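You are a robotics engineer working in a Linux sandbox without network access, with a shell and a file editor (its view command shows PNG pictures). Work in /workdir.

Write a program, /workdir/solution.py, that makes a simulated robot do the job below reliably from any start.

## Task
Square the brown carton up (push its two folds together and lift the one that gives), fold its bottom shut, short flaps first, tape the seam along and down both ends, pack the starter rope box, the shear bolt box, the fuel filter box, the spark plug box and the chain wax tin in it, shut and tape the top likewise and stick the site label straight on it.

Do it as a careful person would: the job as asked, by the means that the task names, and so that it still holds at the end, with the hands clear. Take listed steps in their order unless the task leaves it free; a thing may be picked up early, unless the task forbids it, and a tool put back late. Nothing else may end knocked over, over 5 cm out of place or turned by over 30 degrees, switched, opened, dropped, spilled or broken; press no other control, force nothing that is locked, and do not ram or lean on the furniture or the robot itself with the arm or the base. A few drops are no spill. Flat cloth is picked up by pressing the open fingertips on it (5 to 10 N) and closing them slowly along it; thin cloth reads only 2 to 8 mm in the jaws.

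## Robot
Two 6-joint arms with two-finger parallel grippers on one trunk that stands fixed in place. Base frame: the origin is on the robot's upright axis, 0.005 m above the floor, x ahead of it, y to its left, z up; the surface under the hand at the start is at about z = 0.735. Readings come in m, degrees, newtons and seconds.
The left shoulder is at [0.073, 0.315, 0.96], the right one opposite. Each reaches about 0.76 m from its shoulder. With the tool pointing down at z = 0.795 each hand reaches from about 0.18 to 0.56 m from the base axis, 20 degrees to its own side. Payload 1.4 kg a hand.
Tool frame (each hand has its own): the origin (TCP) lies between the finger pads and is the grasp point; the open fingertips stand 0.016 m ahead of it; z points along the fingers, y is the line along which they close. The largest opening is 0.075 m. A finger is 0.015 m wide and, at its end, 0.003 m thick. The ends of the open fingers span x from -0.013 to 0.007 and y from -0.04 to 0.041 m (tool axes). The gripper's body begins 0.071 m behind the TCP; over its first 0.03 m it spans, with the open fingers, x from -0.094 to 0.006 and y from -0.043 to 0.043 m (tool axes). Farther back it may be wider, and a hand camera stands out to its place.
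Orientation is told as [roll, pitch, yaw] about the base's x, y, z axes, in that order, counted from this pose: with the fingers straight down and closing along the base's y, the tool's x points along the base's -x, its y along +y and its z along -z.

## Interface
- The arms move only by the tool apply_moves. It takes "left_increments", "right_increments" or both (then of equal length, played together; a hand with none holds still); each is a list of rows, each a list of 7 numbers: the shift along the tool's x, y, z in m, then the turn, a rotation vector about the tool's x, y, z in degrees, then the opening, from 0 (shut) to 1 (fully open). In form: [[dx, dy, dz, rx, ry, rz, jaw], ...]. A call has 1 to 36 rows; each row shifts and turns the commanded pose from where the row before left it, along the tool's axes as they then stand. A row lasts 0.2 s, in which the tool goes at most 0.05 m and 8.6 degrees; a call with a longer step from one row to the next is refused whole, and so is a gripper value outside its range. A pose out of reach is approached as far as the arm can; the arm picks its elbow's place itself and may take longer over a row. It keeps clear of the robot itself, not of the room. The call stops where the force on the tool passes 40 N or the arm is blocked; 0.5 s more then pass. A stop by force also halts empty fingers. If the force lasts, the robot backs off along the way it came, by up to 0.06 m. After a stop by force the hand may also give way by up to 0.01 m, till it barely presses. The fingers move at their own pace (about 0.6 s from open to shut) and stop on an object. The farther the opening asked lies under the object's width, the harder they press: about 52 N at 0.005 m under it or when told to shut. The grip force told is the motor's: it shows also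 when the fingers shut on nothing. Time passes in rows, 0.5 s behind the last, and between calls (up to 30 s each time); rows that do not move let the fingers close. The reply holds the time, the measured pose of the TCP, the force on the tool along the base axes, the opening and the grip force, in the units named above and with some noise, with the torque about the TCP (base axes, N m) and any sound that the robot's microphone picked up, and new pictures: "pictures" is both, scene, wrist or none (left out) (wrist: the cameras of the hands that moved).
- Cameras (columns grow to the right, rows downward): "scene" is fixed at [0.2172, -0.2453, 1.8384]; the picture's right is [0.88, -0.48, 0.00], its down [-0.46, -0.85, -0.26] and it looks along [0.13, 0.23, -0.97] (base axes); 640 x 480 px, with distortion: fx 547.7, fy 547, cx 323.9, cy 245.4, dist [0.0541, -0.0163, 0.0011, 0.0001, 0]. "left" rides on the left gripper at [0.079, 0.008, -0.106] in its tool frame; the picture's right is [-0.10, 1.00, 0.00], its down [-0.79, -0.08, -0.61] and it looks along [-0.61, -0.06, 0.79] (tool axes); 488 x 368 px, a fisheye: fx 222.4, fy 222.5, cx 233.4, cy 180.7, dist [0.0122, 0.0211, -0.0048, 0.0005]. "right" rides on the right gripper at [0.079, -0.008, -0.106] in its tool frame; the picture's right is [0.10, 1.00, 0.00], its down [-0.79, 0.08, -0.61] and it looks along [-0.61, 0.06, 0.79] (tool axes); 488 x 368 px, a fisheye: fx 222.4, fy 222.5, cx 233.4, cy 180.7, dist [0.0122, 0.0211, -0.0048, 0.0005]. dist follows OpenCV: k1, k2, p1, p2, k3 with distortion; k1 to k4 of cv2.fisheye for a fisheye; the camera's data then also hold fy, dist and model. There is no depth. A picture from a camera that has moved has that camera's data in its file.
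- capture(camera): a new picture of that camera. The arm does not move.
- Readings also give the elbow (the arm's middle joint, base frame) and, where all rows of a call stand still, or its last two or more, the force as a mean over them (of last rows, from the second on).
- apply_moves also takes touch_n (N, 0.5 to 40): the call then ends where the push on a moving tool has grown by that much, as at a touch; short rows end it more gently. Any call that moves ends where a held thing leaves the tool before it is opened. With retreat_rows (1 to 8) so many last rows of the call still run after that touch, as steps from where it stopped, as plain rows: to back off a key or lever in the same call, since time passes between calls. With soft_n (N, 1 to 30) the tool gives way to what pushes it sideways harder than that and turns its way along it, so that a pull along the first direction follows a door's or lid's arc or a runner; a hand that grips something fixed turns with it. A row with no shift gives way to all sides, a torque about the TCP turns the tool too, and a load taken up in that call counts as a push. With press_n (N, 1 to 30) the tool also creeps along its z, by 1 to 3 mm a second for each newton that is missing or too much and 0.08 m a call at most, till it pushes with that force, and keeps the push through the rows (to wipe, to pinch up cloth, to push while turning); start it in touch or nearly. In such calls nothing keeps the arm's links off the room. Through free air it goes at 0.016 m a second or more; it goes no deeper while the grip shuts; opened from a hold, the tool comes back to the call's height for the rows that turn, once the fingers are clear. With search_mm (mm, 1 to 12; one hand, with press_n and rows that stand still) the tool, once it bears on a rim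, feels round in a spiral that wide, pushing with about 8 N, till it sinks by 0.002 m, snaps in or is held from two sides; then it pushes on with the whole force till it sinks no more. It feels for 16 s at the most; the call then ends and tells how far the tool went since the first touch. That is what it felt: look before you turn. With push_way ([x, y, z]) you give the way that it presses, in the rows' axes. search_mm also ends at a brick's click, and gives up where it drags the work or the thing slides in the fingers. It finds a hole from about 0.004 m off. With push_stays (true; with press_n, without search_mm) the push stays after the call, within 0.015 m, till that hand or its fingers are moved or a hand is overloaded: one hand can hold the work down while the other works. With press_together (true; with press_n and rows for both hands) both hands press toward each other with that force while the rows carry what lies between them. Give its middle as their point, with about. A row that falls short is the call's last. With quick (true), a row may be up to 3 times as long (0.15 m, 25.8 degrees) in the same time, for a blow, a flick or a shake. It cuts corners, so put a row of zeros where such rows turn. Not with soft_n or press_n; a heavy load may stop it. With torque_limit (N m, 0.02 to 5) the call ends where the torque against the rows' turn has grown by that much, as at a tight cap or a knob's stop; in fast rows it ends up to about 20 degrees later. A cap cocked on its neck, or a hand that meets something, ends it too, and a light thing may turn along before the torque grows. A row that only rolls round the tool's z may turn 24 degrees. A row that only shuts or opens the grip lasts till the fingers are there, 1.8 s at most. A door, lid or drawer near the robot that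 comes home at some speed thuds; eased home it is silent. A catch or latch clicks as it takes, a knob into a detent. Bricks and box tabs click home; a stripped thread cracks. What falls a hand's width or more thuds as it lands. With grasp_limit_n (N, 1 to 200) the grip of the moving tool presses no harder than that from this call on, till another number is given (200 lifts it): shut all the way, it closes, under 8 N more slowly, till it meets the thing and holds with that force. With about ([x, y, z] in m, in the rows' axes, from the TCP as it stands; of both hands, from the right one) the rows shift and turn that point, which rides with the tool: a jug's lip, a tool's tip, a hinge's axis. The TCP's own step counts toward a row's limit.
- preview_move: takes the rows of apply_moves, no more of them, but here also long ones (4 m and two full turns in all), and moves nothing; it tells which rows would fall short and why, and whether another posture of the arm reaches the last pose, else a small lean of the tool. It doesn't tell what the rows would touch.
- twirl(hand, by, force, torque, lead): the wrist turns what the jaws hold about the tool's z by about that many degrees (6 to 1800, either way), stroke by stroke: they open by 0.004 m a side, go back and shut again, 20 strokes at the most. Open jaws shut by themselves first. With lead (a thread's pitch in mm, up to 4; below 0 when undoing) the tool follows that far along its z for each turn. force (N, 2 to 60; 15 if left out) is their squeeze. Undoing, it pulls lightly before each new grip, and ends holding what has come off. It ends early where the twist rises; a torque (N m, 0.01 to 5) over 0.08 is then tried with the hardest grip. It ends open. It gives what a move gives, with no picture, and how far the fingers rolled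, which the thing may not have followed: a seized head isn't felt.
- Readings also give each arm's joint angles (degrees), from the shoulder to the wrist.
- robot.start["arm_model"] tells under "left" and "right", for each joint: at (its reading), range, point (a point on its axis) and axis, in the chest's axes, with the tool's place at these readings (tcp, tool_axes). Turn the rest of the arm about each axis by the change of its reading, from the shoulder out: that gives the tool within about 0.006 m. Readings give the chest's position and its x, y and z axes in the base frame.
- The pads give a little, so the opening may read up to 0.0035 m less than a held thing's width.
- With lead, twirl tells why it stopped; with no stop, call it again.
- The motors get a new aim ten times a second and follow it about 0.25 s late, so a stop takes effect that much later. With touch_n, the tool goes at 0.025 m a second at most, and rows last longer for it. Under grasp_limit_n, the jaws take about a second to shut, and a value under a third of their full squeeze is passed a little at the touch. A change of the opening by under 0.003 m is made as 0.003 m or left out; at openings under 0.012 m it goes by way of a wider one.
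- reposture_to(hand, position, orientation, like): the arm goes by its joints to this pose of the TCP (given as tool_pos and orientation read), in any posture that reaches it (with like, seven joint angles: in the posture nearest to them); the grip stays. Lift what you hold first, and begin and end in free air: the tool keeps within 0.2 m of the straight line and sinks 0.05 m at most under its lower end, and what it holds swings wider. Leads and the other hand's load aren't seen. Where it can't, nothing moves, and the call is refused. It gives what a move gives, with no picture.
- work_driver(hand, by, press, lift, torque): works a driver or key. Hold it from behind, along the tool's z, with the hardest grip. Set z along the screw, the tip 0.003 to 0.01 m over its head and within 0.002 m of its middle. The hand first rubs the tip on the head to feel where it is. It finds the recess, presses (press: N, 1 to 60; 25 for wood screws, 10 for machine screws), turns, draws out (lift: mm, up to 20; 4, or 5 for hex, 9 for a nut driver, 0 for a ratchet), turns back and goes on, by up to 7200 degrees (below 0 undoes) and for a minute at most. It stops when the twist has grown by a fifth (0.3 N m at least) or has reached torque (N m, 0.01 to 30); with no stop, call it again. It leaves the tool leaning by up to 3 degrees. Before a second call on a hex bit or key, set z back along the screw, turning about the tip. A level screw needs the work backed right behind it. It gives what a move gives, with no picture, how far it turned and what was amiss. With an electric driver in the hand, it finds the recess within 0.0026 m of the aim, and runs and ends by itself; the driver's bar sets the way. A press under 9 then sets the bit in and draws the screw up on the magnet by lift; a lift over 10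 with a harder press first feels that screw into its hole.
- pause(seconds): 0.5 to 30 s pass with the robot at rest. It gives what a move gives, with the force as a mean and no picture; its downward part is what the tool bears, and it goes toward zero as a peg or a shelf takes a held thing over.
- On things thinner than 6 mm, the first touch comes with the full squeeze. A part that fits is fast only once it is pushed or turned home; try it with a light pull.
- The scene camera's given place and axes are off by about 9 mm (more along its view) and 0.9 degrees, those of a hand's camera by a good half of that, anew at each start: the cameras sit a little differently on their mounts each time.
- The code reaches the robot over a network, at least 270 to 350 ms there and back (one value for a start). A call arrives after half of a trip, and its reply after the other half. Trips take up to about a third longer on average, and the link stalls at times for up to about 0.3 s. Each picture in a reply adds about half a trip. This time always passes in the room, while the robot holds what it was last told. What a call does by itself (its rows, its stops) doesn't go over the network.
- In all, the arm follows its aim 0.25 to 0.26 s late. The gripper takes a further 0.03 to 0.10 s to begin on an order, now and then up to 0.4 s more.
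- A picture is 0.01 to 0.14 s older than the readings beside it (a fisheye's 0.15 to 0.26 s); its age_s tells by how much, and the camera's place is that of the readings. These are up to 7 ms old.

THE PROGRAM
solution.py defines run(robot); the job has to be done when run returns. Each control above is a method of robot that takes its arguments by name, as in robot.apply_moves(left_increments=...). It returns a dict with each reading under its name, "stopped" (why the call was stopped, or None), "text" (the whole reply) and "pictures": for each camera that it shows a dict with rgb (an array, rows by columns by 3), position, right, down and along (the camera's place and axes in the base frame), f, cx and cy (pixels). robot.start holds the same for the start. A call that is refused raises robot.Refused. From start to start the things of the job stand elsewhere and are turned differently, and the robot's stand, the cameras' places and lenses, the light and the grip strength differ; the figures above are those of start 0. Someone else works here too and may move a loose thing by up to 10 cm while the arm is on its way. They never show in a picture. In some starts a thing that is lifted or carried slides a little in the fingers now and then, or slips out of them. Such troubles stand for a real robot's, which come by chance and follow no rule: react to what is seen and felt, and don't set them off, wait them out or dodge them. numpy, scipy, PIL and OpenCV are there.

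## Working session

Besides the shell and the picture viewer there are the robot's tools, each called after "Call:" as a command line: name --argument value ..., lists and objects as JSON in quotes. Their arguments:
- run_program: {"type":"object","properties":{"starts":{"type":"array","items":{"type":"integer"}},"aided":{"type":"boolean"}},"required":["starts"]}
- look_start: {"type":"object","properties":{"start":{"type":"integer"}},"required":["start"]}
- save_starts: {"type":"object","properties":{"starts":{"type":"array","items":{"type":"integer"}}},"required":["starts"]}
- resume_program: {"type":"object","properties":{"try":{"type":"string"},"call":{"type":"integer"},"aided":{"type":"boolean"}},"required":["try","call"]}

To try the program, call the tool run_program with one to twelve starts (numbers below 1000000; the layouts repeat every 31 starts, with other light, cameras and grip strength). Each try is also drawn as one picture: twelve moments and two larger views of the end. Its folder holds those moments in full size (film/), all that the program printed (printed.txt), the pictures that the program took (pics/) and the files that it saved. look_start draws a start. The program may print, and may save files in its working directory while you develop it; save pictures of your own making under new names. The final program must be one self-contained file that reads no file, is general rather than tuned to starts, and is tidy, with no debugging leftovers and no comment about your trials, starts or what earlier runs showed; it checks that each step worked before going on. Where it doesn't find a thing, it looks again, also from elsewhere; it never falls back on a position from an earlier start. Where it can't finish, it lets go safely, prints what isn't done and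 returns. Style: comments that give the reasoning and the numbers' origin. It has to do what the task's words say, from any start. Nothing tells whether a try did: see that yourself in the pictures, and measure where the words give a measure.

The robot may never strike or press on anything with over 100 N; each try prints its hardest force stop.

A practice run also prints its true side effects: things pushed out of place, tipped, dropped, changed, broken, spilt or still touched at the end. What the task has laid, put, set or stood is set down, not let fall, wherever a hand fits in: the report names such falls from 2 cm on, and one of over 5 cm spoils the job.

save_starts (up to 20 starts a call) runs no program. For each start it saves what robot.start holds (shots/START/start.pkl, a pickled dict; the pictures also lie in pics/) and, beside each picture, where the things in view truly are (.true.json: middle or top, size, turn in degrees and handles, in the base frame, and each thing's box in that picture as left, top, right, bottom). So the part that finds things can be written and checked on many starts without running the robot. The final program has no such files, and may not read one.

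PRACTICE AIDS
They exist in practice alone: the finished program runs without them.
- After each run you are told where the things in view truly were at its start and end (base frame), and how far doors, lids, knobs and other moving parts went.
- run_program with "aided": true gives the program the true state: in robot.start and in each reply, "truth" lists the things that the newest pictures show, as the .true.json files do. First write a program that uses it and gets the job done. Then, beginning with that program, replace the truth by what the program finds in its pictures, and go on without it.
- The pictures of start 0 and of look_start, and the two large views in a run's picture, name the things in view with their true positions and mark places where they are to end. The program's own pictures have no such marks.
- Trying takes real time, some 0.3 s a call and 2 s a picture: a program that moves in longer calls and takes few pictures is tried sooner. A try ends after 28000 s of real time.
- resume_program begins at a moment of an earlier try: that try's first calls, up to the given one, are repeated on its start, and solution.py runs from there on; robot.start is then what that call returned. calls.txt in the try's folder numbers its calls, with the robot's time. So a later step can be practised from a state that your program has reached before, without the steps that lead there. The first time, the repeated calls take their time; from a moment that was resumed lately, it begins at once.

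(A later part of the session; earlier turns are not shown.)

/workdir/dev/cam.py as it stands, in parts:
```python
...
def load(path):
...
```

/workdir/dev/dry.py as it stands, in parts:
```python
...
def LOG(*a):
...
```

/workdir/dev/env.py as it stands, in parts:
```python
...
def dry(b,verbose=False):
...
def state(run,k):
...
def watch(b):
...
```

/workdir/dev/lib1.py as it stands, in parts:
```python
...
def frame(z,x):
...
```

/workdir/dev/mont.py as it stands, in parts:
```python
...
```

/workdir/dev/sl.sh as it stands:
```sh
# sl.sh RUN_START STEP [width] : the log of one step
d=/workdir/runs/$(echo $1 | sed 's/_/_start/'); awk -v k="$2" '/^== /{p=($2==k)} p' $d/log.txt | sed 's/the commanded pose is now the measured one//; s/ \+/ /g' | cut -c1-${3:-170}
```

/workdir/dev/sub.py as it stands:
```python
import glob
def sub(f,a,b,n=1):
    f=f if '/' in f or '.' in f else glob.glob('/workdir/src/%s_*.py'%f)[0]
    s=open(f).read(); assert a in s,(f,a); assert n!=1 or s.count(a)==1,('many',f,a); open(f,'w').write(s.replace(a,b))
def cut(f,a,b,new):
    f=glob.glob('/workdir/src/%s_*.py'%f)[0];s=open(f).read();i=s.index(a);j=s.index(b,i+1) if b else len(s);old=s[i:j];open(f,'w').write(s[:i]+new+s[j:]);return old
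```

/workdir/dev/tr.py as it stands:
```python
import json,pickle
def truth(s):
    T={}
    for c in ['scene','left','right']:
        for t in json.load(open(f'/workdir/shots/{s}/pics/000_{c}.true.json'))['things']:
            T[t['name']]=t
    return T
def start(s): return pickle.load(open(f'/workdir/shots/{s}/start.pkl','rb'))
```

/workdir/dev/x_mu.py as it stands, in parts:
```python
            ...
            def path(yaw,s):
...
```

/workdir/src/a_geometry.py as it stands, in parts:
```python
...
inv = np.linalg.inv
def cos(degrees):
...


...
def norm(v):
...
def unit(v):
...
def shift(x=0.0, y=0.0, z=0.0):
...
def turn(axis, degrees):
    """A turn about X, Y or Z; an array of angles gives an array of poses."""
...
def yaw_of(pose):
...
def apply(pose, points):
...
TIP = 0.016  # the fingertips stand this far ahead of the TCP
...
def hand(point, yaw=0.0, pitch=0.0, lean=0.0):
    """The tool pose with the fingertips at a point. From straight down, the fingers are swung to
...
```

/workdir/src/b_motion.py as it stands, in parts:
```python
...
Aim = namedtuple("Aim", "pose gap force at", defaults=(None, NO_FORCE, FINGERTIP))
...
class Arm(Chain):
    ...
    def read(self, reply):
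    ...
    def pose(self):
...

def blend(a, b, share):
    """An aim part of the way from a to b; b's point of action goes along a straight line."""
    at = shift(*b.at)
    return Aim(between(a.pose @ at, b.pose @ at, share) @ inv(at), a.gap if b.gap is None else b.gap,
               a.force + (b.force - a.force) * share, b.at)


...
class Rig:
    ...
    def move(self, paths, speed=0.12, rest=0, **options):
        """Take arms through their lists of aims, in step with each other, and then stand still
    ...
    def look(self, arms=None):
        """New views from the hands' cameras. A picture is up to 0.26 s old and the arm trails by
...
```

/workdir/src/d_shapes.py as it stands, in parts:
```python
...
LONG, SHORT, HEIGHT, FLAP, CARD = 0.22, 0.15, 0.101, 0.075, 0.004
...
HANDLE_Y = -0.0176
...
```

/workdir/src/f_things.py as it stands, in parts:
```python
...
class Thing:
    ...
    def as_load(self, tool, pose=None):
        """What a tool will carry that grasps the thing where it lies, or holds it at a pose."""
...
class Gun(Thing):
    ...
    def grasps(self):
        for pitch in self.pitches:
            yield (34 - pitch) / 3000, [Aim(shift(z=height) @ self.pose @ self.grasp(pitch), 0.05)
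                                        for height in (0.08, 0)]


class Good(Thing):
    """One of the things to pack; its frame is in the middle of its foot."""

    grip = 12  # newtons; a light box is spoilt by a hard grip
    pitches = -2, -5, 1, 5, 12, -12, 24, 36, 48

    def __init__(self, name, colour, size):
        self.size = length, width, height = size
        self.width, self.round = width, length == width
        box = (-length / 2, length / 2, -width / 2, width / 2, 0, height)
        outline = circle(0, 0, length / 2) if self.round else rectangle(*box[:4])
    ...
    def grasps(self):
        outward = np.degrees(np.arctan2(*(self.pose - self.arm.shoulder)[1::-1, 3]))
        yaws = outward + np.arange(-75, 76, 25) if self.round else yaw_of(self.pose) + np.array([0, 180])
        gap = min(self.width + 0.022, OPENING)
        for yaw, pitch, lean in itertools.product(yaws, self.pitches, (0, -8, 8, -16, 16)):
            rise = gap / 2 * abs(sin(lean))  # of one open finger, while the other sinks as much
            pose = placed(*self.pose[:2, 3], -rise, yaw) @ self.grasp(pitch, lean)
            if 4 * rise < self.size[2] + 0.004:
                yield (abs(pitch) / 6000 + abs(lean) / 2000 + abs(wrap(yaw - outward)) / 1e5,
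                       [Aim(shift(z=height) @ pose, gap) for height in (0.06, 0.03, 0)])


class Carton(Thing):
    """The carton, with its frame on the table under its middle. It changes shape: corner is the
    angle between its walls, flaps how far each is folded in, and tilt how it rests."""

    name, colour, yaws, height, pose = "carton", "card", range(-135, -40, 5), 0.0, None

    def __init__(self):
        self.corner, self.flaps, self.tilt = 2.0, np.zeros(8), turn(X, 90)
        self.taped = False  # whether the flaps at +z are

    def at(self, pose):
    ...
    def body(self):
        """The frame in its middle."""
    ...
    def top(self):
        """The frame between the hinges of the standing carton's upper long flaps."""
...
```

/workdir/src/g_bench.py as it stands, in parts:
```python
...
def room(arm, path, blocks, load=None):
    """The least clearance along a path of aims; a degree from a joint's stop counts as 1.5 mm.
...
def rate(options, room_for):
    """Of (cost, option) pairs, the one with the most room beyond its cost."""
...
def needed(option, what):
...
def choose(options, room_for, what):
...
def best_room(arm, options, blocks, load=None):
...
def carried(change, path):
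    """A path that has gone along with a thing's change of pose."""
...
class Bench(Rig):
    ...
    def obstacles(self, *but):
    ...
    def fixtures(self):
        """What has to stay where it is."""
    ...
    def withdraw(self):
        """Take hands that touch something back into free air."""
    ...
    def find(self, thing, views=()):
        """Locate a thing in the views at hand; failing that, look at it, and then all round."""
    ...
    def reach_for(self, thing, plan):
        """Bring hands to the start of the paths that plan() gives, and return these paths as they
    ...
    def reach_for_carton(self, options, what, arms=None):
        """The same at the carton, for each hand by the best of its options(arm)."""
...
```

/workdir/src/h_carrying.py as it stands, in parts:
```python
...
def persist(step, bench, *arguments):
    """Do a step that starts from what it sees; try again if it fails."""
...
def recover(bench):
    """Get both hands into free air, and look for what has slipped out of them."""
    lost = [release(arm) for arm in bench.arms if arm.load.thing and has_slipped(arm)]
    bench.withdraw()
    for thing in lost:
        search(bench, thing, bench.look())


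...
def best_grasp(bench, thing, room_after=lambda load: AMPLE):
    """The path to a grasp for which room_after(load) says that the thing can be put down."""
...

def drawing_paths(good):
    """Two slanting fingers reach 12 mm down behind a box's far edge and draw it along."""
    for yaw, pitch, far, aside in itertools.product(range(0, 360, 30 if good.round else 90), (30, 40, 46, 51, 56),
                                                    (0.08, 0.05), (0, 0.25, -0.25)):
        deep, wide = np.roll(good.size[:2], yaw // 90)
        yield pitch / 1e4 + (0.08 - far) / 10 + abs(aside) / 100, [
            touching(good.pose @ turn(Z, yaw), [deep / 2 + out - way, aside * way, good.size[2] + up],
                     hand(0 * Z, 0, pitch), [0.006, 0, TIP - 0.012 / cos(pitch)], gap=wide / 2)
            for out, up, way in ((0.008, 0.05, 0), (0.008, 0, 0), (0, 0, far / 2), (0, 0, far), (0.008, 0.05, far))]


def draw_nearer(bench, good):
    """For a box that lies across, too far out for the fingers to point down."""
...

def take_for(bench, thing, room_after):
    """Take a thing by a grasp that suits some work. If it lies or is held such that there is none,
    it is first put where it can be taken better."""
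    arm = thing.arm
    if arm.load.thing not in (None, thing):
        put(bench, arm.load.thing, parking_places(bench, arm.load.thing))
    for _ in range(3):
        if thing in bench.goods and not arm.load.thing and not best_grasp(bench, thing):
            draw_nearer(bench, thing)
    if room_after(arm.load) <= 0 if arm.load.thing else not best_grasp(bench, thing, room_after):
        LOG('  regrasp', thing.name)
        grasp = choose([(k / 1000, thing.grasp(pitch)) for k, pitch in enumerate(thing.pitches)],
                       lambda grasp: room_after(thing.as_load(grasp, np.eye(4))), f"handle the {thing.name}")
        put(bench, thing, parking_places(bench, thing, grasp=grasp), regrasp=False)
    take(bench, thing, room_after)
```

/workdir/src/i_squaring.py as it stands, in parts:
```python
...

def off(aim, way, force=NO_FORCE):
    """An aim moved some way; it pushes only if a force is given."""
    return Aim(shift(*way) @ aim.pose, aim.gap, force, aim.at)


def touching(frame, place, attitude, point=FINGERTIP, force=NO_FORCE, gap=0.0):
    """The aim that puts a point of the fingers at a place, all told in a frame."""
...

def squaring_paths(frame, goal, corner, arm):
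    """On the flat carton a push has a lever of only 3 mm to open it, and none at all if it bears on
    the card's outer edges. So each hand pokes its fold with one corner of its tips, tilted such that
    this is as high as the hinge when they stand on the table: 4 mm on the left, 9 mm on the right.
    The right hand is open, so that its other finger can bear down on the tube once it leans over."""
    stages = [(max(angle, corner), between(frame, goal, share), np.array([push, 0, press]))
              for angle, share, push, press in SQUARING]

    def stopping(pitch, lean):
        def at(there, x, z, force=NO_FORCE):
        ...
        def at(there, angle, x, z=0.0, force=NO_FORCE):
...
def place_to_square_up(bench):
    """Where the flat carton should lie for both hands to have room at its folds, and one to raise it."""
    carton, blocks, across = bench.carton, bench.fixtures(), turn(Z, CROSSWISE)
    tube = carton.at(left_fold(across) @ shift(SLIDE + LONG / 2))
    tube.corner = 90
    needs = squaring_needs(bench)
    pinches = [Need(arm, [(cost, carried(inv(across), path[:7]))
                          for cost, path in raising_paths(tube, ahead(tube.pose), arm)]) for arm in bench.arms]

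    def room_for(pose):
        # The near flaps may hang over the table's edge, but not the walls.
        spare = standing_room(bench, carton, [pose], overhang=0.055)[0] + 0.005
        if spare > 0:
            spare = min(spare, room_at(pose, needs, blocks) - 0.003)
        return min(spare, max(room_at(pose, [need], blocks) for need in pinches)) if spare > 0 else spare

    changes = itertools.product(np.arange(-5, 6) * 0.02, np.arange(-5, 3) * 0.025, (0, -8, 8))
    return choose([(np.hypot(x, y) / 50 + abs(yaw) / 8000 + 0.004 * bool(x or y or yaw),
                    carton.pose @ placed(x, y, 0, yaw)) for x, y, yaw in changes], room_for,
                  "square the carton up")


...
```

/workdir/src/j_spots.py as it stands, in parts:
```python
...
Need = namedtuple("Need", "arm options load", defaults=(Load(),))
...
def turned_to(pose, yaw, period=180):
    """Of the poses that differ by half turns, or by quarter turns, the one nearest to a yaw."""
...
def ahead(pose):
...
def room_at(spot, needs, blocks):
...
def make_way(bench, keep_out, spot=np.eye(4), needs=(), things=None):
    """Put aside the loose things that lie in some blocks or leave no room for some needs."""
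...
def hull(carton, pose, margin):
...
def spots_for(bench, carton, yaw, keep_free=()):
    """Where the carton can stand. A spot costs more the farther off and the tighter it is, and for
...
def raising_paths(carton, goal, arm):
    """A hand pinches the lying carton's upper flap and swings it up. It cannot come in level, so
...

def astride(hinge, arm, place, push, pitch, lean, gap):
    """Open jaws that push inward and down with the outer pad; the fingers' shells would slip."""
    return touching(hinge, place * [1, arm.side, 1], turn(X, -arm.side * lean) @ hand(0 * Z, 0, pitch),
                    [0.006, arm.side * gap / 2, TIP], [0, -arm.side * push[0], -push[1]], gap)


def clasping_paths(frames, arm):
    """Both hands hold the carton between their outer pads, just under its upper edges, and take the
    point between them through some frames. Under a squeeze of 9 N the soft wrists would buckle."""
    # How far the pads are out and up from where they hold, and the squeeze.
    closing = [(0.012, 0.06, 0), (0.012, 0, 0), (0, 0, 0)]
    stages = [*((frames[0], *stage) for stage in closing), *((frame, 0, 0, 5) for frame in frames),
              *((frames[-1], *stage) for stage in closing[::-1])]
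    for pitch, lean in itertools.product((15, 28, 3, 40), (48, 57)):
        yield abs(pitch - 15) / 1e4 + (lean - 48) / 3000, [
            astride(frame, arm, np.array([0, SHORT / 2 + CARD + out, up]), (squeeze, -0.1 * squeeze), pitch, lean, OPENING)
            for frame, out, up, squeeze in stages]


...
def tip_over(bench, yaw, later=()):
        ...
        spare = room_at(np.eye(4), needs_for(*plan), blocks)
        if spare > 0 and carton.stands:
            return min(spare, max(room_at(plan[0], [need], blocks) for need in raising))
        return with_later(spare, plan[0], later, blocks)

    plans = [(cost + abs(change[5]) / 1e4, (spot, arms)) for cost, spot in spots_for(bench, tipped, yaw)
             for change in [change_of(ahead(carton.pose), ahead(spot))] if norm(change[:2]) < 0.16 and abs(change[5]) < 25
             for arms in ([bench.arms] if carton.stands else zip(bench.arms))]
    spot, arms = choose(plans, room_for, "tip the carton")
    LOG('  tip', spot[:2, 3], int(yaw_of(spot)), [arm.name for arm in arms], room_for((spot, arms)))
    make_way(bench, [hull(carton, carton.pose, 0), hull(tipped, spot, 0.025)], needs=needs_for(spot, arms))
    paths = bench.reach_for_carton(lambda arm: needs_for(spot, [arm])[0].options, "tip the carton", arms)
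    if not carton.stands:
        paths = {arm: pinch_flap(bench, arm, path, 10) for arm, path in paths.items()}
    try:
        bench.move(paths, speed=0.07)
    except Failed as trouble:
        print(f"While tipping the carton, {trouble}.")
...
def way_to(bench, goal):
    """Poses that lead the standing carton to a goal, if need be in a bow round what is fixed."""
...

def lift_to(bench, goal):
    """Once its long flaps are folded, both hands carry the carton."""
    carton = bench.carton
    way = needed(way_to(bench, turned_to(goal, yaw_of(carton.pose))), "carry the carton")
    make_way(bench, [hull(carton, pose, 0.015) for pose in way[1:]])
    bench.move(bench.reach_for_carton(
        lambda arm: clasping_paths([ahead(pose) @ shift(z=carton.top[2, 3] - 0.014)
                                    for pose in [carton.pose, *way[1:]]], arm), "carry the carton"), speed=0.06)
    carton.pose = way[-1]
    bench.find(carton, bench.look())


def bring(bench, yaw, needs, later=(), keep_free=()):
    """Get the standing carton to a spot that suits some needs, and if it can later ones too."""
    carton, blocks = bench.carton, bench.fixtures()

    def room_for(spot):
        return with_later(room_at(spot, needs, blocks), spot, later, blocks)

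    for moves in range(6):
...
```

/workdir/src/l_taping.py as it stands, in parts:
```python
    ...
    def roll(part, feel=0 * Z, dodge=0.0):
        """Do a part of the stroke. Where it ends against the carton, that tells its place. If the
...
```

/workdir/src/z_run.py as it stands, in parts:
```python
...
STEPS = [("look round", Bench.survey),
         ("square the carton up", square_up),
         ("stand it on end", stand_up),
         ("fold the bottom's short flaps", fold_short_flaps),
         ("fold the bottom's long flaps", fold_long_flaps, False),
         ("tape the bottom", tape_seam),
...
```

```bash
cd /workdir && cat src/l_taping.py src/m_packing.py; grep -n "GUN\|HANDLE" src/d_shapes.py
```

```text
# ---------------------------------------------------------------- taping

TAB = 0.046  # the leaflet shows the tape about this far down each end
RIPS = 11  # for the whole strip: a rip is heard for about every 3 cm, and a snap where it parts
Stroke = namedtuple("Stroke", "start far_wall onto_top first_part along to_edge round_edge near_wall tab_end cut away")
# The gun's slant from the upright has to keep its side plate off the far edge, which a skew helps,
# and its blade and roll off the near one. With cost: the slants at both walls, and the skew.
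GUN_TILTS = [((far - 12) / 1500 + (48 - near) / 2000, (far, near, skew))
             for far, skew in ((12, 8), (15, 11), (18, 14)) for near in (48, 43)]


def stroke_for(top, seat, far, near, skew):
    """The roller's way up the far wall, along the seam and down the near wall, where the gun is
    tilted until the blade bites. Pushing round a corner, it would slip back; so it goes free there.
    The tape takes some 5 N to unwind, which holds the roller back by up to 2 cm."""
    def at(x, z, slant, yaw=0.0, push=(0, 0)):
        attitude = turn(Z, yaw) @ turn(X, 90) @ turn(Z, slant - 90) @ inv(seat)
        return touching(top, [x, 0, z], attitude, apply(seat, ROLLER), [push[0], 0, push[1]], None)

    wall, level = LONG / 2 + CARD + ROLLER_RADIUS, CARD + ROLLER_RADIUS - 0.002
    over = 22 + (far - 12) * 1.5
    steep = min(over - 2, 24)  # keeps the handle 2 cm from the left hand
    tab_end = [at(-wall - 0.002, -TAB, near, 7, (5, 0))] * 2
    return Stroke(
        [off(at(wall + 0.016, 0.045, over + 5, -skew), -0.1 * top[:3, 1]), at(wall + 0.016, 0, far + 6, -skew),
         at(wall + 0.014, -TAB, far + 3, -skew), at(wall - 0.002, -TAB, far, -skew),
         *[at(wall - 0.002, -TAB, far, -skew, (-6.5, 0))] * 2],
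        [at(wall - 0.002, -0.025, far + 1, -skew, (-6.5, 0)), at(wall - 0.002, -0.005, far + 5, -skew, (-6, 0)),
         at(wall, 0.006, far + 8, -skew / 2), at(wall, level + 0.012, over + 6)],
        [at(0.087, level + 0.012, over + 2), at(0.086, level, over + 2),
         *[at(0.086, level, over + 2, 0, (0, -5))] * 2],
        [at(0.055, level, steep, 0, (0, -10)), at(0.068, level, steep)],
        [at(0.055, level, steep, 0, (0, -10)), at(-0.095, level, near, 0, (0, -10))],
        [at(-0.104, level, near, 0, (0, -8)), at(-0.104, level, near)],
        [at(-wall - 0.01, level + 0.004, near, 3), at(-wall - 0.012, -0.018, near, 7),
         *[at(-wall - 0.002, -0.014, near + 4, 7, (2, 0))] * 2],  # a wall met early stands the gun up
        [at(-wall - 0.002, -0.012, near, 7, (4.5, 0)), *tab_end],
        tab_end,
        [at(-wall, -TAB, 34, 3, (5, 0)), at(-wall - 0.005, -TAB - 0.003, 22, 0, (4, 0))],
        [at(-wall - 0.005, -TAB, 22), at(-wall - 0.03, -TAB, 22), at(-wall - 0.025, 0.04, 32)])


def shutting_paths(top):
    """The open fingers land on both long flaps and close as they press them down."""
    for yaw, pitch in [*itertools.product((-40, -30, -50), (40, 48)), (-30, 32)]:
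        def at(angle, force, height=0.0):
            y, z = apply(turn(X, angle), [0, CARD, 0.06])[1:]
            gap = min((SHORT + 2 * y - 0.003) / cos(yaw), OPENING)
            return touching(top, [-0.062, 0, z + height - 0.003], hand(0 * Z, yaw, pitch), [0.006, 0, TIP], -force * Z, gap)
        yield (abs(yaw + 40) + abs(pitch - 40)) / 5000, [
            at(48, 0, 0.05), at(48, 0), *(at(angle, (angle - 48) / 4) for angle in range(55, 91, 7)), at(90, 20)]


def steadying_paths(top):
    """A fingertip bears on the taped part of the left flap."""
    for yaw, pitch in itertools.product((-75, -60, -90, -45), (38, 48, 28)):
        def at(height, force=0):
            return touching(top, [0.025, 0.045, CARD + height - 0.003], hand(0 * Z, yaw, pitch), [0.006, 0, TIP], -force * Z)
        yield (abs(yaw + 75) + abs(pitch - 38)) / 5000, [off(at(0.05), 0.05 * top[:3, 1]), at(0.02), at(0), at(0, 20)]


def stroke_paths(top, seat):
    return [(cost, sum(stroke_for(top, seat, *tilt), [])) for cost, tilt in GUN_TILTS]


def taping_needs(bench, height):
    top, load = shift(z=height), bench.gun.as_load(Gun.grasp(), np.eye(4))
    return [Need(bench.right, stroke_paths(top, load.seat), load),
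            Need(bench.left, list(shutting_paths(top))), Need(bench.left, list(steadying_paths(top)))]


def seam_is_covered(carton, view):
    """The tape is a much deeper brown than the card beside it, or paler where it shines."""
    points = [[(x, y, CARD) for x in np.linspace(-0.1, 0.1, 11)] for y in (-0.048, -0.012, 0.012, 0.048)]
    pixels = view.project(apply(carton.top, points))
    blue = np.log(sample(cv2.blur(view.rgb[..., 2], (3, 3)), pixels) + 1.0)
    deeper = (blue[[0, 3]].mean(0) - blue[1:3].min(0))[sample(unhidden(view), pixels).all(0)]
    LOG('  seam', (100 * deeper).astype(int))
    return (np.abs(deeper) > 0.08).sum() >= len(deeper) / 2


def tape_seam(bench):
    """The left hand holds the flaps shut and the carton still while the right one runs the gun."""
    left, right = bench.arms
    carton = bench.carton
    needs = taping_needs(bench, carton.top[2, 3])
    if room_at(ahead(carton.pose), needs, bench.fixtures()) <= 0:
        bring(bench, LENGTHWISE, needs)
    make_way(bench, [], ahead(carton.pose), needs, bench.goods)
    blocks = bench.obstacles(carton, bench.gun)
    take_for(bench, bench.gun, lambda load: best_room(right, stroke_paths(ahead(carton.top), load.seat), blocks, load))

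    def gun_tilt():
        return choose(GUN_TILTS, lambda tilt: room(right, sum(stroke_for(ahead(carton.top), right.load.seat, *tilt), []), blocks),
                      "run the tape gun")

    shut = bench.reach_for(carton, lambda: {
        left: choose_path(left, shutting_paths(ahead(carton.top)), blocks, "hold the flaps shut"),
        right: stroke_for(ahead(carton.top), right.load.seat, *gun_tilt()).start})[left]
    gauge(bench, right)
    top, tilt = ahead(carton.top), gun_tilt()
    steady = choose_path(left, steadying_paths(top), blocks, "hold the carton")

    def roll(part, feel=0 * Z, dodge=0.0):
        """Do a part of the stroke. Where it ends against the carton, that tells its place. If the
        roller has met an edge, the part is done again a little aside."""
        nonlocal top
        heard = bench.move({right: getattr(stroke_for(top, right.load.seat, *tilt), part)}, speed=0.045)["heard"]
        LOG('  ', part, heard.count("rip"), "snap" in heard, STATE(bench, [right]), TRUE()[-28:])
        if dodge and abs(right.miss[2]) > 0.015:
            top = top @ shift(dodge)
            return heard + roll(part, feel)
        if norm(right.miss) > 0.04:
            raise Failed("the tape gun is held up")
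        top = top @ shift(*feel * (right.miss @ top[:3, :3]))
        return heard

    bench.move({left: shut}, speed=0.05, grasp_limit_n=200)
    LOG('   shut', tilt, STATE(bench, [left]), TRUE())
    top = shift(*left.miss[:2] * (not carton.taped)) @ top  # by the flaps it drags the carton along
    first = roll("start", X, 0.012) + roll("far_wall")
    middle = roll("onto_top", Z, -0.012) + roll("first_part")
    if "rip" in middle:
        carton.become(carton.shut())
    way_out = [(0, 0, 0), (-0.005, 0, 0.013), (-0.015, 0.1, 0.02)]
    bench.move({left: [*(off(shut[-1], top[:3, :3] @ way) for way in way_out), steady[0]]})
    middle += roll("along")
    bench.move({left: steady}, speed=0.06)
    middle += roll("to_edge") + roll("round_edge", X, -0.012)
    last = roll("near_wall", X)
    if (first + middle + last).count("rip") < RIPS:
        top = top @ shift(z=-0.012)
        last += roll("tab_end")
    last += roll("cut") + roll("away")
    bench.move({left: steady[::-1]})
    views = bench.views_of(top[:3, 3], [left], 0.3, 15)
    bench.find(carton, views)
    if (first.count("rip") < 2 or (first + middle + last).count("rip") < RIPS - 1
            or "snap" in middle or "snap" not in last):
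        raise Failed("the tape has not run from end to end in one piece")
    if not seam_is_covered(carton, views[0]):
        raise Failed("a part of the seam is bare")


def lay_gun_down(bench, anywhere):
    """Back to where it lay, give or take a little; for the time being, another place will do."""
    gun = bench.gun
    places = [(np.hypot(x, y) / 5, gun.home @ shift(x, y)) for x, y in itertools.product((0, -0.015, 0.015), repeat=2)]
    if not anywhere and standing_room(bench, bench.carton, [bench.carton.pose], gun.blocks_at_home())[0] < -0.015:
        bring(bench, LENGTHWISE, [], label_needs(bench, bench.carton.top[2, 3]), gun.blocks_at_home())
    if anywhere:
        places += [(cost + AMPLE, pose) for cost, pose in parking_places(bench, gun)]
    put(bench, gun, places)
    astray = change_of(gun.home, gun.pose)
    if not anywhere and (norm(astray[:3]) > 0.033 or norm(astray[3:]) > 18):
        raise Failed("the tape gun is not back in its place")


# ---------------------------------------------------------------- packing

# The short flaps sweep both ends of the carton, so everything goes lengthwise into its middle: the
# bolts on the rope at the far wall, the filter at the near wall, the plug between, the tin on top.
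# For each: its place across the carton, the height of its foot, and the lean that keeps the wedge of
# the fingers off what is beside them. A leaning box is set on one edge and settles as the jaws open.
SLOTS = {"starter rope box": (0.044, 0, 22), "shear bolt box": (0.049, 0.024, 21),
         "fuel filter box": (-0.051, 0, -16), "spark plug box": (-0.006, 0, 5),
         "chain wax tin": (-0.015, 0.038, -5)}
FLOOR = 1.5 * CARD  # one layer of flaps in the middle, two at the ends


def packing_paths(spot, load):
    """Down through the middle of the carton, and over to the thing's place only near the end.
    High up, the wrist cannot point straight down."""
    good = load.thing
    across, foot, lean = SLOTS[good.name]
    deep = 0.005 * (foot == 0)  # down there, camera and palm then have equal room
    foot += FLOOR + good.width / 2 * abs(sin(lean))
    for half, along, away in itertools.product((0, 180), (0, -0.003, 0.003, -0.006, 0.006), (0, 0.7)):
        yield abs(along) / 2, [
            Aim(spot @ shift(along, across * share, foot + height) @ turn(X, lean * share + away * pitch)
                @ turn(Z, half) @ shift(deep) @ inv(load.seat) @ turn(Y, -pitch), good.width + 0.007)
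            for height, share, pitch in ((0.21 - foot, 0, 20), (0.11 - foot, 0, 7), (0.045, 1, 0),
                                         (0.008, 1, 0), (0, 1, 0))]


def packing_needs(goods):
    loads = [good.as_load(good.grasp(), np.eye(4)) for good in goods]
    return [Need(load.thing.arm, [option for option in packing_paths(np.eye(4), load) if not option[0]], load)
            for load in loads]


def pack(bench, good):
    arm, carton = good.arm, bench.carton

    def best_for(load, brush=0.02):
        """The upright flaps give way, most of all at their rims, so the hand may brush them."""
        pliant = carton.at(shift(z=-0.014) @ carton.pose)
        pliant.flaps[:4] = np.minimum(pliant.flaps[:4], 2)
        blocks, walls = bench.fixtures(), pliant.blocks()
        return rate(packing_paths(turned_to(carton.pose, CROSSWISE), load), lambda path: min(
            room(arm, path, blocks, load), (room(arm, path, walls, load) + brush) / 2))

    if good.pose is None or not carton.holds(good.pose):
        if not arm.load.thing:
            bring(bench, CROSSWISE, packing_needs([good]),
                  packing_needs(bench.goods[bench.goods.index(good) + 1:]) + flap_needs(bench, carton.top[2, 3], True))
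        # A grasp may brush them 5 mm more than a straight one does. Leaning jaws would tilt the box.
        brush = 0.025 - min(2 * best_for(good.as_load(good.grasp(0), np.eye(4))).room, 0.02)
        take_for(bench, good, lambda load: best_for(load, brush).room if abs(load.seat[1, 1]) > 0.999 else -1)
        bench.reach_for(carton, lambda: {arm: held(needed(best_for(arm.load).option, f"pack the {good.name}"))})
        gauge(bench, arm)
        path, seat = needed(best_for(arm.load).option, f"pack the {good.name}"), arm.load.seat
        set_down(bench, arm, path)
        views = bench.look([arm])
        LOG(INSIDE(bench), coloured(views, good.colour, apply(path[-1].pose @ seat, good.faces)))
        if coloured(views, good.colour, apply(path[-1].pose @ seat, good.faces)) < -0.3:
            bench.seen_in(good, views)  # hidden by the others, unless it is seen elsewhere
        if not carton.holds(good.pose):
            raise Failed(f"the {good.name} is not in the carton")
    good.pose = None
157:GUN_HALF = 0.029
158:HANDLE_Y = -0.0176
160:HANDLE_SECTION = np.array([[0.008, -0.015], [0.011, -0.012], [0.011, 0.012], [0.008, 0.015]])  # one half
161:GUN_HANDLE = np.roll(prism(np.r_[HANDLE_SECTION, -HANDLE_SECTION] + [HANDLE_Y, 0], -0.1515, -0.022), 1, -1)
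162:GUN_ROLL = prism(circle(0.039, 0.0075, 0.055, 16), -0.025, 0.024)
163:GUN_BOXES = [(-0.1535, -0.02, HANDLE_Y - 0.011, HANDLE_Y + 0.011, -GUN_HALF, GUN_HALF),
164:             (-0.016, 0.094, -0.048, 0.0625, -GUN_HALF, GUN_HALF),
165:             (0.094, 0.154, -0.063, -0.01, -GUN_HALF, GUN_HALF)]
```

```bash
cd /workdir && cat > /tmp/e1.py <<'EOF'
exec(open('/workdir/dev/sub.py').read())
# the gun is drawn nearer too
cut('h','def drawing_paths(good):','def take_for(','''def draw_nearer(bench, thing):
    """For a thing that lies too far out to be grasped."""
    arm, blocks = thing.arm, bench.obstacles(thing)
    paths = bench.reach_for(thing, lambda: {arm: choose(
        thing.drawing_paths(), lambda path: room(arm, path, blocks, thing.as_load(path[1].pose, thing.pose)),
        f"reach the {thing.name}")})
    LOG('  draw', thing.name)
    bench.move(paths, speed=0.05, grasp_limit_n=200)
    thing.pose = paths[arm][-1].pose @ inv(paths[arm][0].pose) @ thing.pose
    bench.find(thing, bench.look([arm]))


''')
sub('h','if thing in bench.goods and not arm.load.thing and not best_grasp(bench, thing):','if not arm.load.thing and not best_grasp(bench, thing):')
sub('f','''                                        for height in (0.08, 0)]

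''','''                                        for height in (0.08, 0)]

    def drawing_paths(self):
        """Taken nearer to the handle's end, it cannot be lifted but drawn along the table."""
        inward = unit((self.arm.shoulder - self.pose)[:3, 3] * [1, 1, 0])
        for back, pitch, far, way in itertools.product((0.08, 0.11, 0.14), (25, 34, 44), (0.07, 0.04), (0, -40, 40)):
            grasp = self.pose @ hand([-back, HANDLE_Y, -0.01], 0, pitch)
            drawn = shift(*far * apply(turn(Z, way), inward)) @ grasp
            yield (back - far) / 20 + abs(way) / 2e4, [
                Aim(shift(z=0.06) @ grasp, 0.05), Aim(grasp, 0.05), *[Aim(grasp, 0)] * 4, Aim(drawn, 0),
                *[Aim(drawn, 0.05)] * 3, Aim(shift(z=0.06) @ drawn, 0.05)]

''')
sub('f','''for height in (0.06, 0.03, 0)])

''','''for height in (0.06, 0.03, 0)])

    def drawing_paths(self):
        """Two slanting fingers reach 12 mm down behind its far edge and draw it along."""
        for yaw, pitch, far, aside in itertools.product(range(0, 360, 30 if self.round else 90),
                                                        (30, 40, 46, 51, 56), (0.08, 0.05), (0, 0.25, -0.25)):
            deep, wide = np.roll(self.size[:2], yaw // 90)
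            yield pitch / 1e4 + (0.08 - far) / 10 + abs(aside) / 100, [
                touching(self.pose @ turn(Z, yaw), [deep / 2 + out - way, aside * way, self.size[2] + up],
                         hand(0 * Z, 0, pitch), [0.006, 0, TIP - 0.012 / cos(pitch)], gap=wide / 2)
                for out, up, way in ((0.008, 0.05, 0), (0.008, 0, 0), (0, 0, far / 2), (0, 0, far), (0.008, 0.05, far))]

''')
# off and touching belong with Aim
s=open('/workdir/src/i_squaring.py').read();a=s.index('def off(');b=s.index('def squaring_paths');part=s[a:b]
open('/workdir/src/i_squaring.py','w').write(s[:a]+s[b:])
sub('b','def blend(a, b, share):',part+'def blend(a, b, share):')
# the lying carton can be carried too
sub('j','def clasping_paths(frames, arm):','def clasping_paths(frames, arm, width=SHORT):')
sub('j','np.array([0, SHORT / 2 + CARD + out, up])','np.array([0, width / 2 + CARD + out, up])')
cut('j','def lift_to(bench, goal):','def bring(','''def carrying_paths(carton, poses, arm):
    """By its upper edges, however it rests; an open tube may lean to one side."""
    tube = np.allclose(carton.tilt, turn(X, 90))
    middle = shift(0, -tube * SHORT / 2 * cos(carton.corner),
                   carton.top[2, 3] - 0.014 if carton.stands else 2 * carton.body[2, 3] - 0.018)
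    return clasping_paths([ahead(pose) @ middle for pose in poses], arm, LONG if tube else SHORT)


def lift_to(bench, goal):
    """With no upright long flap to take it by, both hands carry the carton."""
    carton = bench.carton
    way = needed(way_to(bench, turned_to(goal, yaw_of(carton.pose))), "carry the carton")
    make_way(bench, [hull(carton, pose, 0.015) for pose in way[1:]])
    bench.move(bench.reach_for_carton(lambda arm: carrying_paths(carton, [carton.pose, *way[1:]], arm),
                                      "carry the carton"), speed=0.06)
    carton.pose = way[-1]
    bench.find(carton, bench.look())


def make_raisable(bench):
    """Carry the lying carton to where a hand gets at its upper flap."""
    carton, blocks = bench.carton, bench.fixtures()

    def room_for(pose):
        spare = min(best_room(arm, carrying_paths(carton, [pose], arm), blocks) for arm in bench.arms)
        return min(spare, pinching_room(bench, carton.at(pose))) if spare > 0 else spare

    spots = spots_for(bench, carton, yaw_of(carton.pose) - yaw_of(ahead(carton.pose)))
    lift_to(bench, choose(spots, room_for, "raise the carton"))


''')
sub('j','def astride(','''def pinching_room(bench, carton):
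    """The room for the better hand as it begins to raise the lying carton."""
    return max(best_room(arm, [(cost, path[:7]) for cost, path in raising_paths(carton, ahead(carton.pose), arm)],
                         bench.fixtures()) for arm in bench.arms)


def astride(''')
sub('j','''    spot, arms = choose(plans, room_for, "tip the carton")
''','''    plan = rate(plans, room_for).option
    if not plan and not carton.stands:
        make_raisable(bench)
    spot, arms = needed(plan, "tip the carton")
''')
EOF
python3 /tmp/e1.py; cat dev/dry.py; cat dev/mk.py | head -70
```

```text
# dry.py BENCH|RUN_START:K [last]  : dry run of STEPS
exec(open('/workdir/dev/env.py').read())
import traceback
V=os.environ.get('V')
def LOG(*a):
    if V or a[0].strip() in('park','regrasp','slide','draw'): print('     ',*a)
for src in sys.argv[1].split(','):
    k0=int(src.split(':')[1]) if ':' in src else 1
    b=watch(dry(state(src.split(':')[0],k0) if ':' in src else fake_bench(int(src))));out=[];print('#',src);G.n=0
    for k,(n,f,*a) in list(enumerate(STEPS))[k0:int(sys.argv[2]) if len(sys.argv)>2 else 99]:
        t=time.time();p=b.carton.pose
        try: f(b,*a)
        except Failed as e:
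            print('FAIL',k,n,e,' <- '.join('%s:%d'%(x.name,x.lineno) for x in traceback.extract_tb(e.__traceback__)[:0:-1]));freeze(b,'/tmp/dryfail.pkl');cv2.imwrite('/workdir/v/a.png',topview(b));break
        out.append('%d:%.0fs'%(k,time.time()-t)+('' if np.allclose(p,b.carton.pose) else '(%.2f %.2f %d)'%(*b.carton.pose[:2,3],yaw_of(b.carton.pose))))
        if V: print(out[-1])
    print(' '.join(out),'calls',G.n,'secs',b.rows//5,flush=True)
# mk.py [from=RUN_startS:STEP] [stop=K] [dbg=N] [x=extra.py]  -> solution.py (dev build)
import sys,glob,pickle
A=dict(a.split('=') for a in sys.argv[1:]);C={k:int(v) for k,v in A.items() if k in('stop','dbg','split')}
if 'cams' in A: C['cams']=A['cams']
if 'from' in A:
    r,k=A['from'].split(':');r,s=r.split('_');d=glob.glob('/workdir/runs/%03d_start%s'%(int(r),s))[0];C['src']=d+'/state%02d.pkl'%int(k);C['first']=int(A.get('first',k))
    print('resume',d.split('/')[-1],pickle.load(open(C['src'],'rb'))[1]['n'])
s=''.join(open(f).read() for f in sorted(glob.glob('/workdir/src/*.py')))+'\nCFG=%r\n'%C+open('/workdir/dev/freeze.py').read()+open('/workdir/dev/hook.py').read()+(open(A['x']).read() if 'x' in A else '')
compile(s,'solution.py','exec');open('/workdir/solution.py','w').write(s)
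```

```bash
cd /workdir && cat > /tmp/e1.py <<'EOF'
exec(open('/workdir/dev/sub.py').read())
cut('j','def pinching_room(','def astride(','''def pinching_needs(bench, carton, frame):
    """How either hand begins to raise the lying carton, told in some frame."""
    return [Need(arm, [(cost, carried(inv(frame), path[:7]))
                       for cost, path in raising_paths(carton, ahead(carton.pose), arm)]) for arm in bench.arms]


''')
cut('j','''    carton, blocks = bench.carton, bench.fixtures()

    def room_for(pose):
        spare = min(best_room(arm, carrying''','    spots = spots_for(bench, carton, yaw_of(carton.pose) -','''    carton, blocks = bench.carton, bench.fixtures()
    pinches = pinching_needs(bench, carton, carton.pose)

    def room_for(pose):
        spare = min(best_room(arm, carrying_paths(carton, [pose], arm), blocks) for arm in bench.arms)
        return min(spare, max(room_at(pose, [need], blocks) for need in pinches)) if spare > 0 else spare

''')
cut('i','    pinches = [Need(arm','\n    def room_for(pose):\n        # The near','    pinches = pinching_needs(bench, tube, across)\n')
sub('h','''    bench.withdraw()
    for thing in lost:''','''    bench.withdraw()
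    for arm in bench.arms:  # in case the trouble came from that
        arm.astray = arm.astray or norm(arm.miss) > 0.008
    for thing in lost:''')
EOF
python3 /tmp/e1.py; cat > /tmp/t1.py <<'EOF'
exec(open('/workdir/dev/env.py').read())
def LOG(*a): print('     ',*a)
for run,k in (('130_33',15),('130_37',2)):
    b=watch(dry(state(run,'f')));t=time.time()
    print(run,b.gun.pose[:2,3],yaw_of(b.gun.pose),b.carton.pose[:2,3],yaw_of(b.carton.pose),b.carton.corner)
    for n,f,*a in STEPS[k:k+2]:
        persist(f,b,*a);print(n,'ok',time.time()-t,b.carton.pose[:2,3],yaw_of(b.carton.pose))
EOF
python3 /tmp/t1.py
```

```text
130_33 [ 0.696 -0.394] 29.211757729894543 [0.468 0.005] -159.93468790396602 88.07971859642086
        draw tape gun
        take tape gun 
         shut (18, 48, 14)  
         start 2 False  
         far_wall 2 False  
         onto_top 2 False  
         first_part 2 False  
         along 2 False  
         to_edge 2 False  
         round_edge 2 False  
         near_wall 2 False  
         cut 2 True  
         away 2 False  
tape the top ok 1.2446339130401611 [0.468 0.005] -159.93468790396602
        down 
put the tape gun back ok 1.9603826999664307 [0.468 0.005] -159.93468790396602
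130_37 [ 0.297 -0.524] -6.033930866688407 [ 0.334 -0.186] -90.8509058688093 79.36455374304794
Once more, since there is no room to tip the carton.
        tip [ 0.32  -0.175] -96 ['right'] 0.011762018195756667
        became 1 1
stand it on end ok 80.91128420829773 [ 0.32  -0.175] -96.00000000000001
        spot [ 0.32  -0.175] -96 0.015 here
        folded  
        stands -1
        folded  
        stands -1
        folded  
fold the bottom's short flaps ok 83.98173666000366 [ 0.32  -0.175] -96.00000000000001
```

```bash
cd /workdir && sed -i "s#C\['src'\]=d+'/state%02d.pkl'%int(k);#C['src']=d+('/fail.pkl' if k=='f' else '/state%02d.pkl'%int(k));#" dev/mk.py && cat dev/hook.py | head -80; python3 dev/mk.py from=130_37:f first=2 stop=4 dbg=0
```

```text
# ======== dev hook
np.set_printoptions(precision=3,suppress=True,linewidth=220)
class G: n=0;t=0;b=None;f=None;truth={};seen={};views=[]
def LOG(*a):
    if G.f is None: G.f=open('log.txt','w')
    print(*['%.4g'%x if isinstance(x,float) else x for x in a],file=G.f,flush=True)
def TRUE():
    S=G.seen
    return ' '.join('%s=%d'%(''.join(w[0] for w in n.split()),t['now']) for n,t in sorted(S.items()) if 'now' in t and abs(t['now'])>2 and n not in('back wall','right wall'))+''.join(' %s=%s %d'%(n[:5],S[n]['centre'][:2],S[n]['yaw']) for n in ('brown carton',) if n in S)
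def STATE(b,arms=None):
    return ' '.join('|%s e%s %.0fd F%s g%d'%(a.name[0],((apply(a.pose,a.aim.at)-apply(a.aim.pose,a.aim.at))*1e3).round().astype(int),norm(change_of(a.pose,a.aim.pose)[3:]),a.felt.round().astype(int),a.gap*1e3) for a in arms or b.arms)
def DBG(tag,level=1):
    b=G.b
    if level<=CFG.get('dbg',1):
        r=_call(b,'apply_moves',**{a.name+'_increments':[[0]*6+[float(a.aim.gap/OPENING)]] for a in b.arms},pictures=CFG.get('cams','both'))
        for a in b.arms:
            if a.name in r['pictures']: View(r['pictures'][a.name],a,b.arms)
    LOG('  >',tag,'#%d t=%.0f'%(G.n,G.t),STATE(b),TRUE())
_call0=Rig.call
def _call(s,control,**k):
    G.n+=1
    r=_call0(s,control,**k);G.t=r['t']
    G.seen={t['name'].replace('brown carton ',''):t for t in r.get('truth',[])};G.truth.update(G.seen)
    odd={a:v for a,v in r.items() if not a.startswith(('left_','right_','chest','left joints','right joints','stopped ')) and a not in('t','text','truth','pictures','stops so far') and v}
    if 'scene' in (r.get('pictures') or {}): os.makedirs('views',exist_ok=True);pickle.dump(dict(r['pictures']['scene']),open('views/%03d_scene.pkl'%G.n,'wb'))
    if odd and list(odd)!=['heard'] or 'thud' in str(odd): LOG('  !! #%d'%G.n,odd,STATE(s))
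    return r
Rig.call=_call
_move=Rig.move
def _mv(s,paths,speed=.12,rest=0,**k):
    n=CFG.get('split',0);L=max(map(len,paths.values()))
    if not n or speed>.2 or L<=n: return _move(s,paths,speed,rest,**k)
    h=''
    for i in range(0,L,n):
        r=_move(s,{a:p[i:i+n] or p[-1:] for a,p in paths.items()},speed,rest*(i+n>=L),**k);h+=r['heard'];DBG('%d/%d'%(min(i+n,L),L))
    return dict(r,heard=h)
Rig.move=_mv
_vinit=View.__init__
def _vi(s,*a):
    _vinit(s,*a);s.n=G.n;os.makedirs('views',exist_ok=True)
    pickle.dump(dict(s.__dict__,arm=s.arm.name,loads={a.name:tuple(x)[1:] for a,x in s.loads.items()},states={a.name:x for a,x in s.states.items()}),open('views/%03d_%s.pkl'%(G.n,s.arm.name),'wb'))
View.__init__=_vi
_acc=Thing.accept
def _ac(s,f):
    old=s.pose;r=_acc(s,f)
    if G.n>18 or not r: LOG('  fit #%d'%G.n,s.name,'' if r else 'NO',f.values[:2],np.round(f.values[2:]).astype(int),'m%.2f %d'%(f.match,f.shown),'' if old is None else 'd%s'%np.round(np.r_[(f.values[:2]-old[:2,3])*1e3,wrap(f.values[2]-yaw_of(old))]).astype(int),TRUE() if s.name=='carton' else '')
    return r
Thing.accept=_ac
_finit=Failed.__init__
def _fi(s,*a):
    _finit(s,*a);LOG('  FAILED #%d'%G.n,*a);G.lost=getattr(G,'lost',0)+('nowhere' in a[0])
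    if G.lost>1: raise KeyError('lost')
Failed.__init__=_fi
def run(robot):
    import traceback
    first=0;src=CFG.get('src')
    if src:
        class R0: start=pickle.load(open('/workdir/shots/0/start.pkl','rb'))
        b=Bench(R0);b.robot=robot;m=thaw(b,src);G.n=m['n'];first=CFG['first'];G.truth=m.get('truth',{})
    else: b=Bench(robot)
    G.b=b
    try:
        for k,(name,step,*ar) in enumerate(STEPS):
            if k<first: continue
            freeze(b,'state%02d.pkl'%k,n=G.n,truth=G.truth)
            if k>=CFG.get('stop',99): break
            LOG('== %d %s #%d t=%.0f cpu=%.0f'%(k,name,G.n,G.t,time.process_time()));persist(step,b,*ar)
        else: freeze(b,'state%02d.pkl'%(k+1),n=G.n,truth=G.truth)
        if 'extra' in globals(): extra(b);freeze(b,'state99.pkl',n=G.n,truth=G.truth)
        LOG('== END #%d t=%.0f'%(G.n,G.t))
    except Exception as e:
        LOG(traceback.format_exc() if not isinstance(e,Failed) and getattr(G,"lost",0)<2 else ' <- '.join('%s:%d'%(x.name,x.lineno) for x in traceback.extract_tb(e.__traceback__)[::-1]));freeze(b,'fail.pkl',n=G.n,truth=G.truth);print('FAIL',e)
        CFG['dbg']=9;DBG('fail')
def peek(b,arm,P,ways):
    for yaw,pitch,d in ways:
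        aim=Aim(hand(P,yaw,pitch)@turn(Y,-20)@shift(z=-d)@turn(Y,20)@shift(*FINGERTIP-arm.mount[:3,3]),0)
        if room(arm,[aim],b.obstacles()+b.other_arm(arm))>.005: b.travel({arm:aim});b.look([arm]);LOG('peek',G.n,yaw,pitch,d);return
    LOG('no peek')
def INSIDE(b):
resume 130_start37 67
```

Call:
resume_program --try "130_start37" --call 67 --aided true

```text
start 37: the program ran to its end; ended at 564 s after 38 calls; force stops 0; side effects: none; picture: runs/131_start37/film.png
truly, at the start (base frame, m): brown carton middle [0.339, -0.128, 0.734], turned -89.0 degrees; starter rope box middle [0.447, 0.28, 0.744], turned 78.0 degrees; brown carton inside top [0.294, -0.128, 0.81], turned -89.0 degrees; shear bolt box middle [0.419, 0.166, 0.747], turned -9.0 degrees; fuel filter box middle [0.389, 0.079, 0.751], turned -55.0 degrees; spark plug box middle [0.301, 0.1, 0.745], turned -90.0 degrees; chain wax tin middle [0.166, -0.647, 0.749], turned -74.0 degrees; site label middle [0.542, -0.002, 0.807], turned -105.0 degrees; brown carton back wall middle [0.341, -0.277, 0.743], turned to 178.0 degrees (shut 90.0, open 0.0); brown carton back top flap middle [0.429, -0.276, 0.743], turned to 0.0 degrees (shut 90.0, open 0.0); brown carton back bottom flap middle [0.252, -0.278, 0.743], turned to 0.0 degrees (shut 90.0, open 0.0); brown carton front top flap middle [0.428, -0.127, 0.734], turned to 0.0 degrees (shut 90.0, open 0.0); brown carton left wall middle [0.339, -0.092, 0.74], turned to 2.0 degrees (shut 90.0, open 0.0); brown carton left top flap middle [0.423, -0.092, 0.74], turned to 0.0 degrees (shut 90.0, open 0.0); brown carton front bottom flap middle [0.25, -0.129, 0.734], turned to 0.0 degrees (shut 90.0, open 0.0);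 brown carton left bottom flap middle [0.254, -0.093, 0.74], turned to 0.0 degrees (shut 90.0, open 0.0)
truly, at the end (base frame, m): brown carton middle [0.234, -0.133, 0.858], turned -103.0 degrees; starter rope box middle [0.447, 0.28, 0.744], turned 78.0 degrees; brown carton inside top [0.308, -0.15, 0.903], turned -103.0 degrees; shear bolt box middle [0.419, 0.166, 0.747], turned -9.0 degrees; fuel filter box middle [0.387, 0.368, 0.751], turned 47.0 degrees; spark plug box middle [0.301, 0.1, 0.745], turned -90.0 degrees; chain wax tin middle [0.166, -0.647, 0.749], turned -74.0 degrees; site label middle [0.542, -0.002, 0.807], turned -105.0 degrees; brown carton front bottom flap middle [0.233, -0.132, 0.947], turned to -1.5 degrees (shut 90.0, open 0.0); brown carton right bottom flap middle [0.292, -0.226, 0.901], turned to 96.5 degrees (shut 90.0, open 0.0); brown carton back bottom flap middle [0.382, -0.174, 0.947], turned to -0.8 degrees (shut 90.0, open 0.0); brown carton left bottom flap middle [0.323, -0.081, 0.9], turned to 97.9 degrees (shut 90.0, open 0.0); brown carton right wall middle [0.282, -0.262, 0.858], turned to 87.5 degrees (shut 90.0, open 0.0); brown carton left wall middle [0.334, -0.045, 0.858], turned to 87.5 degrees (shut 90.0, open 0.0); brown carton back wall middle [0.382, -0.174, 0.858], turned to 92.5 degrees (shut 90.0, open 0.0); brown carton right top flap middle [0.282, -0.262, 0.773], turned to 0.0 degrees (shut 90.0, open 0.0)
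truly, parts that move: brown carton back wall turns from 90 (shut) to 0 (open) degrees: 178 at the start, 45 to 178 on the way, 92.5 at the end; brown carton back top flap turns from 90 (shut) to 0 (open) degrees: 0 at the start, 0 to 0.2 on the way, 0.2 at the end; brown carton back bottom flap turns from 90 (shut) to 0 (open) degrees: 0 at the start, -7.1 to 1.1 on the way, -0.8 at the end; brown carton front top flap turns from 90 (shut) to 0 (open) degrees: 0 at the start, 0 to 2.6 on the way, 1 at the end; brown carton left wall turns from 90 (shut) to 0 (open) degrees: 2 at the start, 2 to 135 on the way, 87.5 at the end; brown carton left top flap turns from 90 (shut) to 0 (open) degrees: 0 at the start, 0 to 1.3 on the way, 0.3 at the end; brown carton front bottom flap turns from 90 (shut) to 0 (open) degrees: 0 at the start, -1.5 to 0.5 on the way, -1.5 at the end; brown carton left bottom flap turns from 90 (shut) to 0 (open) degrees: 0 at the start, 0 to 163.6 on the way, 97.9 at the end
Once more, since there is no room to tip the carton.
```

```bash
cd /workdir && sh dev/sl.sh 131_37 2 200; python3 dev/mk.py from=130_33:f first=15 dbg=0
```

```text
== 2 stand it on end #67 t=0 cpu=0
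 fit #69 carton [ 0.337 -0.184] [-92 80 0 2 2 -1] m0.72 937 d[ 3 1 -1] lw=81 brown=[0.341, -0.174] -91
 fit #71 carton [ 0.382 -0.206] [-94 78 0 1 3 -2] m0.71 1028 d[ 2 -6 2] lw=80 brown=[0.388, -0.193] -94
 FAILED #71 there is no room to tip the carton
 tip [ 0.3 -0.175] -102 ['right'] 0.005079
 fit #77 carton [ 0.381 -0.205] [-94 79 0 0 1 -2] m0.82 1264 d[-1 1 0] lw=80 brown=[0.388, -0.193] -94
 > astride #78 t=460 |l e[-1 1 -2] 1d F[ 2 -2 1] g75 |r e[-3 -1 -3] 1d F[-3 0 -1] g74 lw=80 brown=[0.388, -0.193] -94
 > pinched #81 t=466 |l e[-1 1 -2] 1d F[ 2 -1 0] g75 |r e[6 0 5] 2d F[-1 0 0] g28 bbf=-7 lw=74 brown=[0.401, -0.184] -96
 became 0.8693 0.4204
 fit #84 carton [ 0.304 -0.158] [-102 70 1 0 0 -3] m0.87 1314 d[ 4 17 0] lw=70 brown=[0.244, -0.121] -101
resume 130_start33 309
```

Call:
resume_program --try "130_start33" --call 309 --aided true

```text
start 33: the program ran to its end; ended at 1265 s after 70 calls; force stops 0; side effects: none; picture: runs/132_start33/film.png
truly, at the start (base frame, m): brown carton middle [0.492, 0.213, 0.739], turned -80.0 degrees; starter rope box middle [0.385, 0.595, 0.749], turned 160.0 degrees; brown carton inside top [0.448, 0.205, 0.815], turned -80.0 degrees; shear bolt box middle [0.306, 0.441, 0.752], turned -8.0 degrees; fuel filter box middle [0.44, 0.369, 0.756], turned -143.0 degrees; spark plug box middle [0.3, 0.588, 0.75], turned -82.0 degrees; chain wax tin middle [0.453, -0.313, 0.754], turned 81.0 degrees; site label middle [0.558, 0.443, 0.812], turned -80.0 degrees; brown carton back bottom flap middle [0.431, 0.05, 0.748], turned to 0.0 degrees (shut 90.0, open 0.0); brown carton front bottom flap middle [0.405, 0.197, 0.739], turned to 0.0 degrees (shut 90.0, open 0.0); brown carton left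 bottom flap middle [0.403, 0.232, 0.745], turned to 0.0 degrees (shut 90.0, open 0.0); brown carton back wall middle [0.519, 0.065, 0.748], turned to 178.0 degrees (shut 90.0, open 0.0); brown carton left wall middle [0.486, 0.247, 0.745], turned to 2.0 degrees (shut 90.0, open 0.0); brown carton back top flap middle [0.606, 0.081, 0.748], turned to 0.0 degrees (shut 90.0, open 0.0); red tape gun middle [0.581, -0.146, 0.766], turned 16.0 degrees; brown carton front top flap middle [0.58, 0.228, 0.739], turned to 0.0 degrees (shut 90.0, open 0.0)
truly, at the end (base frame, m): brown carton middle [0.449, 0.08, 0.789], turned 19.0 degrees; site label middle [0.461, 0.031, 0.842], turned -70.0 degrees; label feeder middle [0.583, 0.447, 0.774], turned -80.0 degrees
truly, parts that move: brown carton back bottom flap turns from 90 (shut) to 0 (open) degrees: 0 at the start, -6 to 90.5 on the way, 90 at the end; brown carton front bottom flap turns from 90 (shut) to 0 (open) degrees: 0 at the start, -1.5 to 90.5 on the way, 90 at the end; brown carton left bottom flap turns from 90 (shut) to 0 (open) degrees: 0 at the start, 0 to 158.2 on the way, 89.7 at the end; brown carton back wall turns from 90 (shut) to 0 (open) degrees: 178 at the start, 45 to 178 on the way, 88.1 at the end; brown carton left wall turns from 90 (shut) to 0 (open) degrees: 2 at the start, 2 to 135 on the way, 91.9 at the end; brown carton back top flap turns from 90 (shut) to 0 (open) degrees: 0 at the start, -1.7 to 90.4 on the way, 90.2 at the end; brown carton front top flap turns from 90 (shut) to 0 (open) degrees: 0 at the start, -1.2 to 90.4 on the way, 90.4 at the end; brown carton left top flap turns from 90 (shut) to 0 (open) degrees: 0 at the start, -0.1 to 155.7 on the way, 92.7 at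 the end
```

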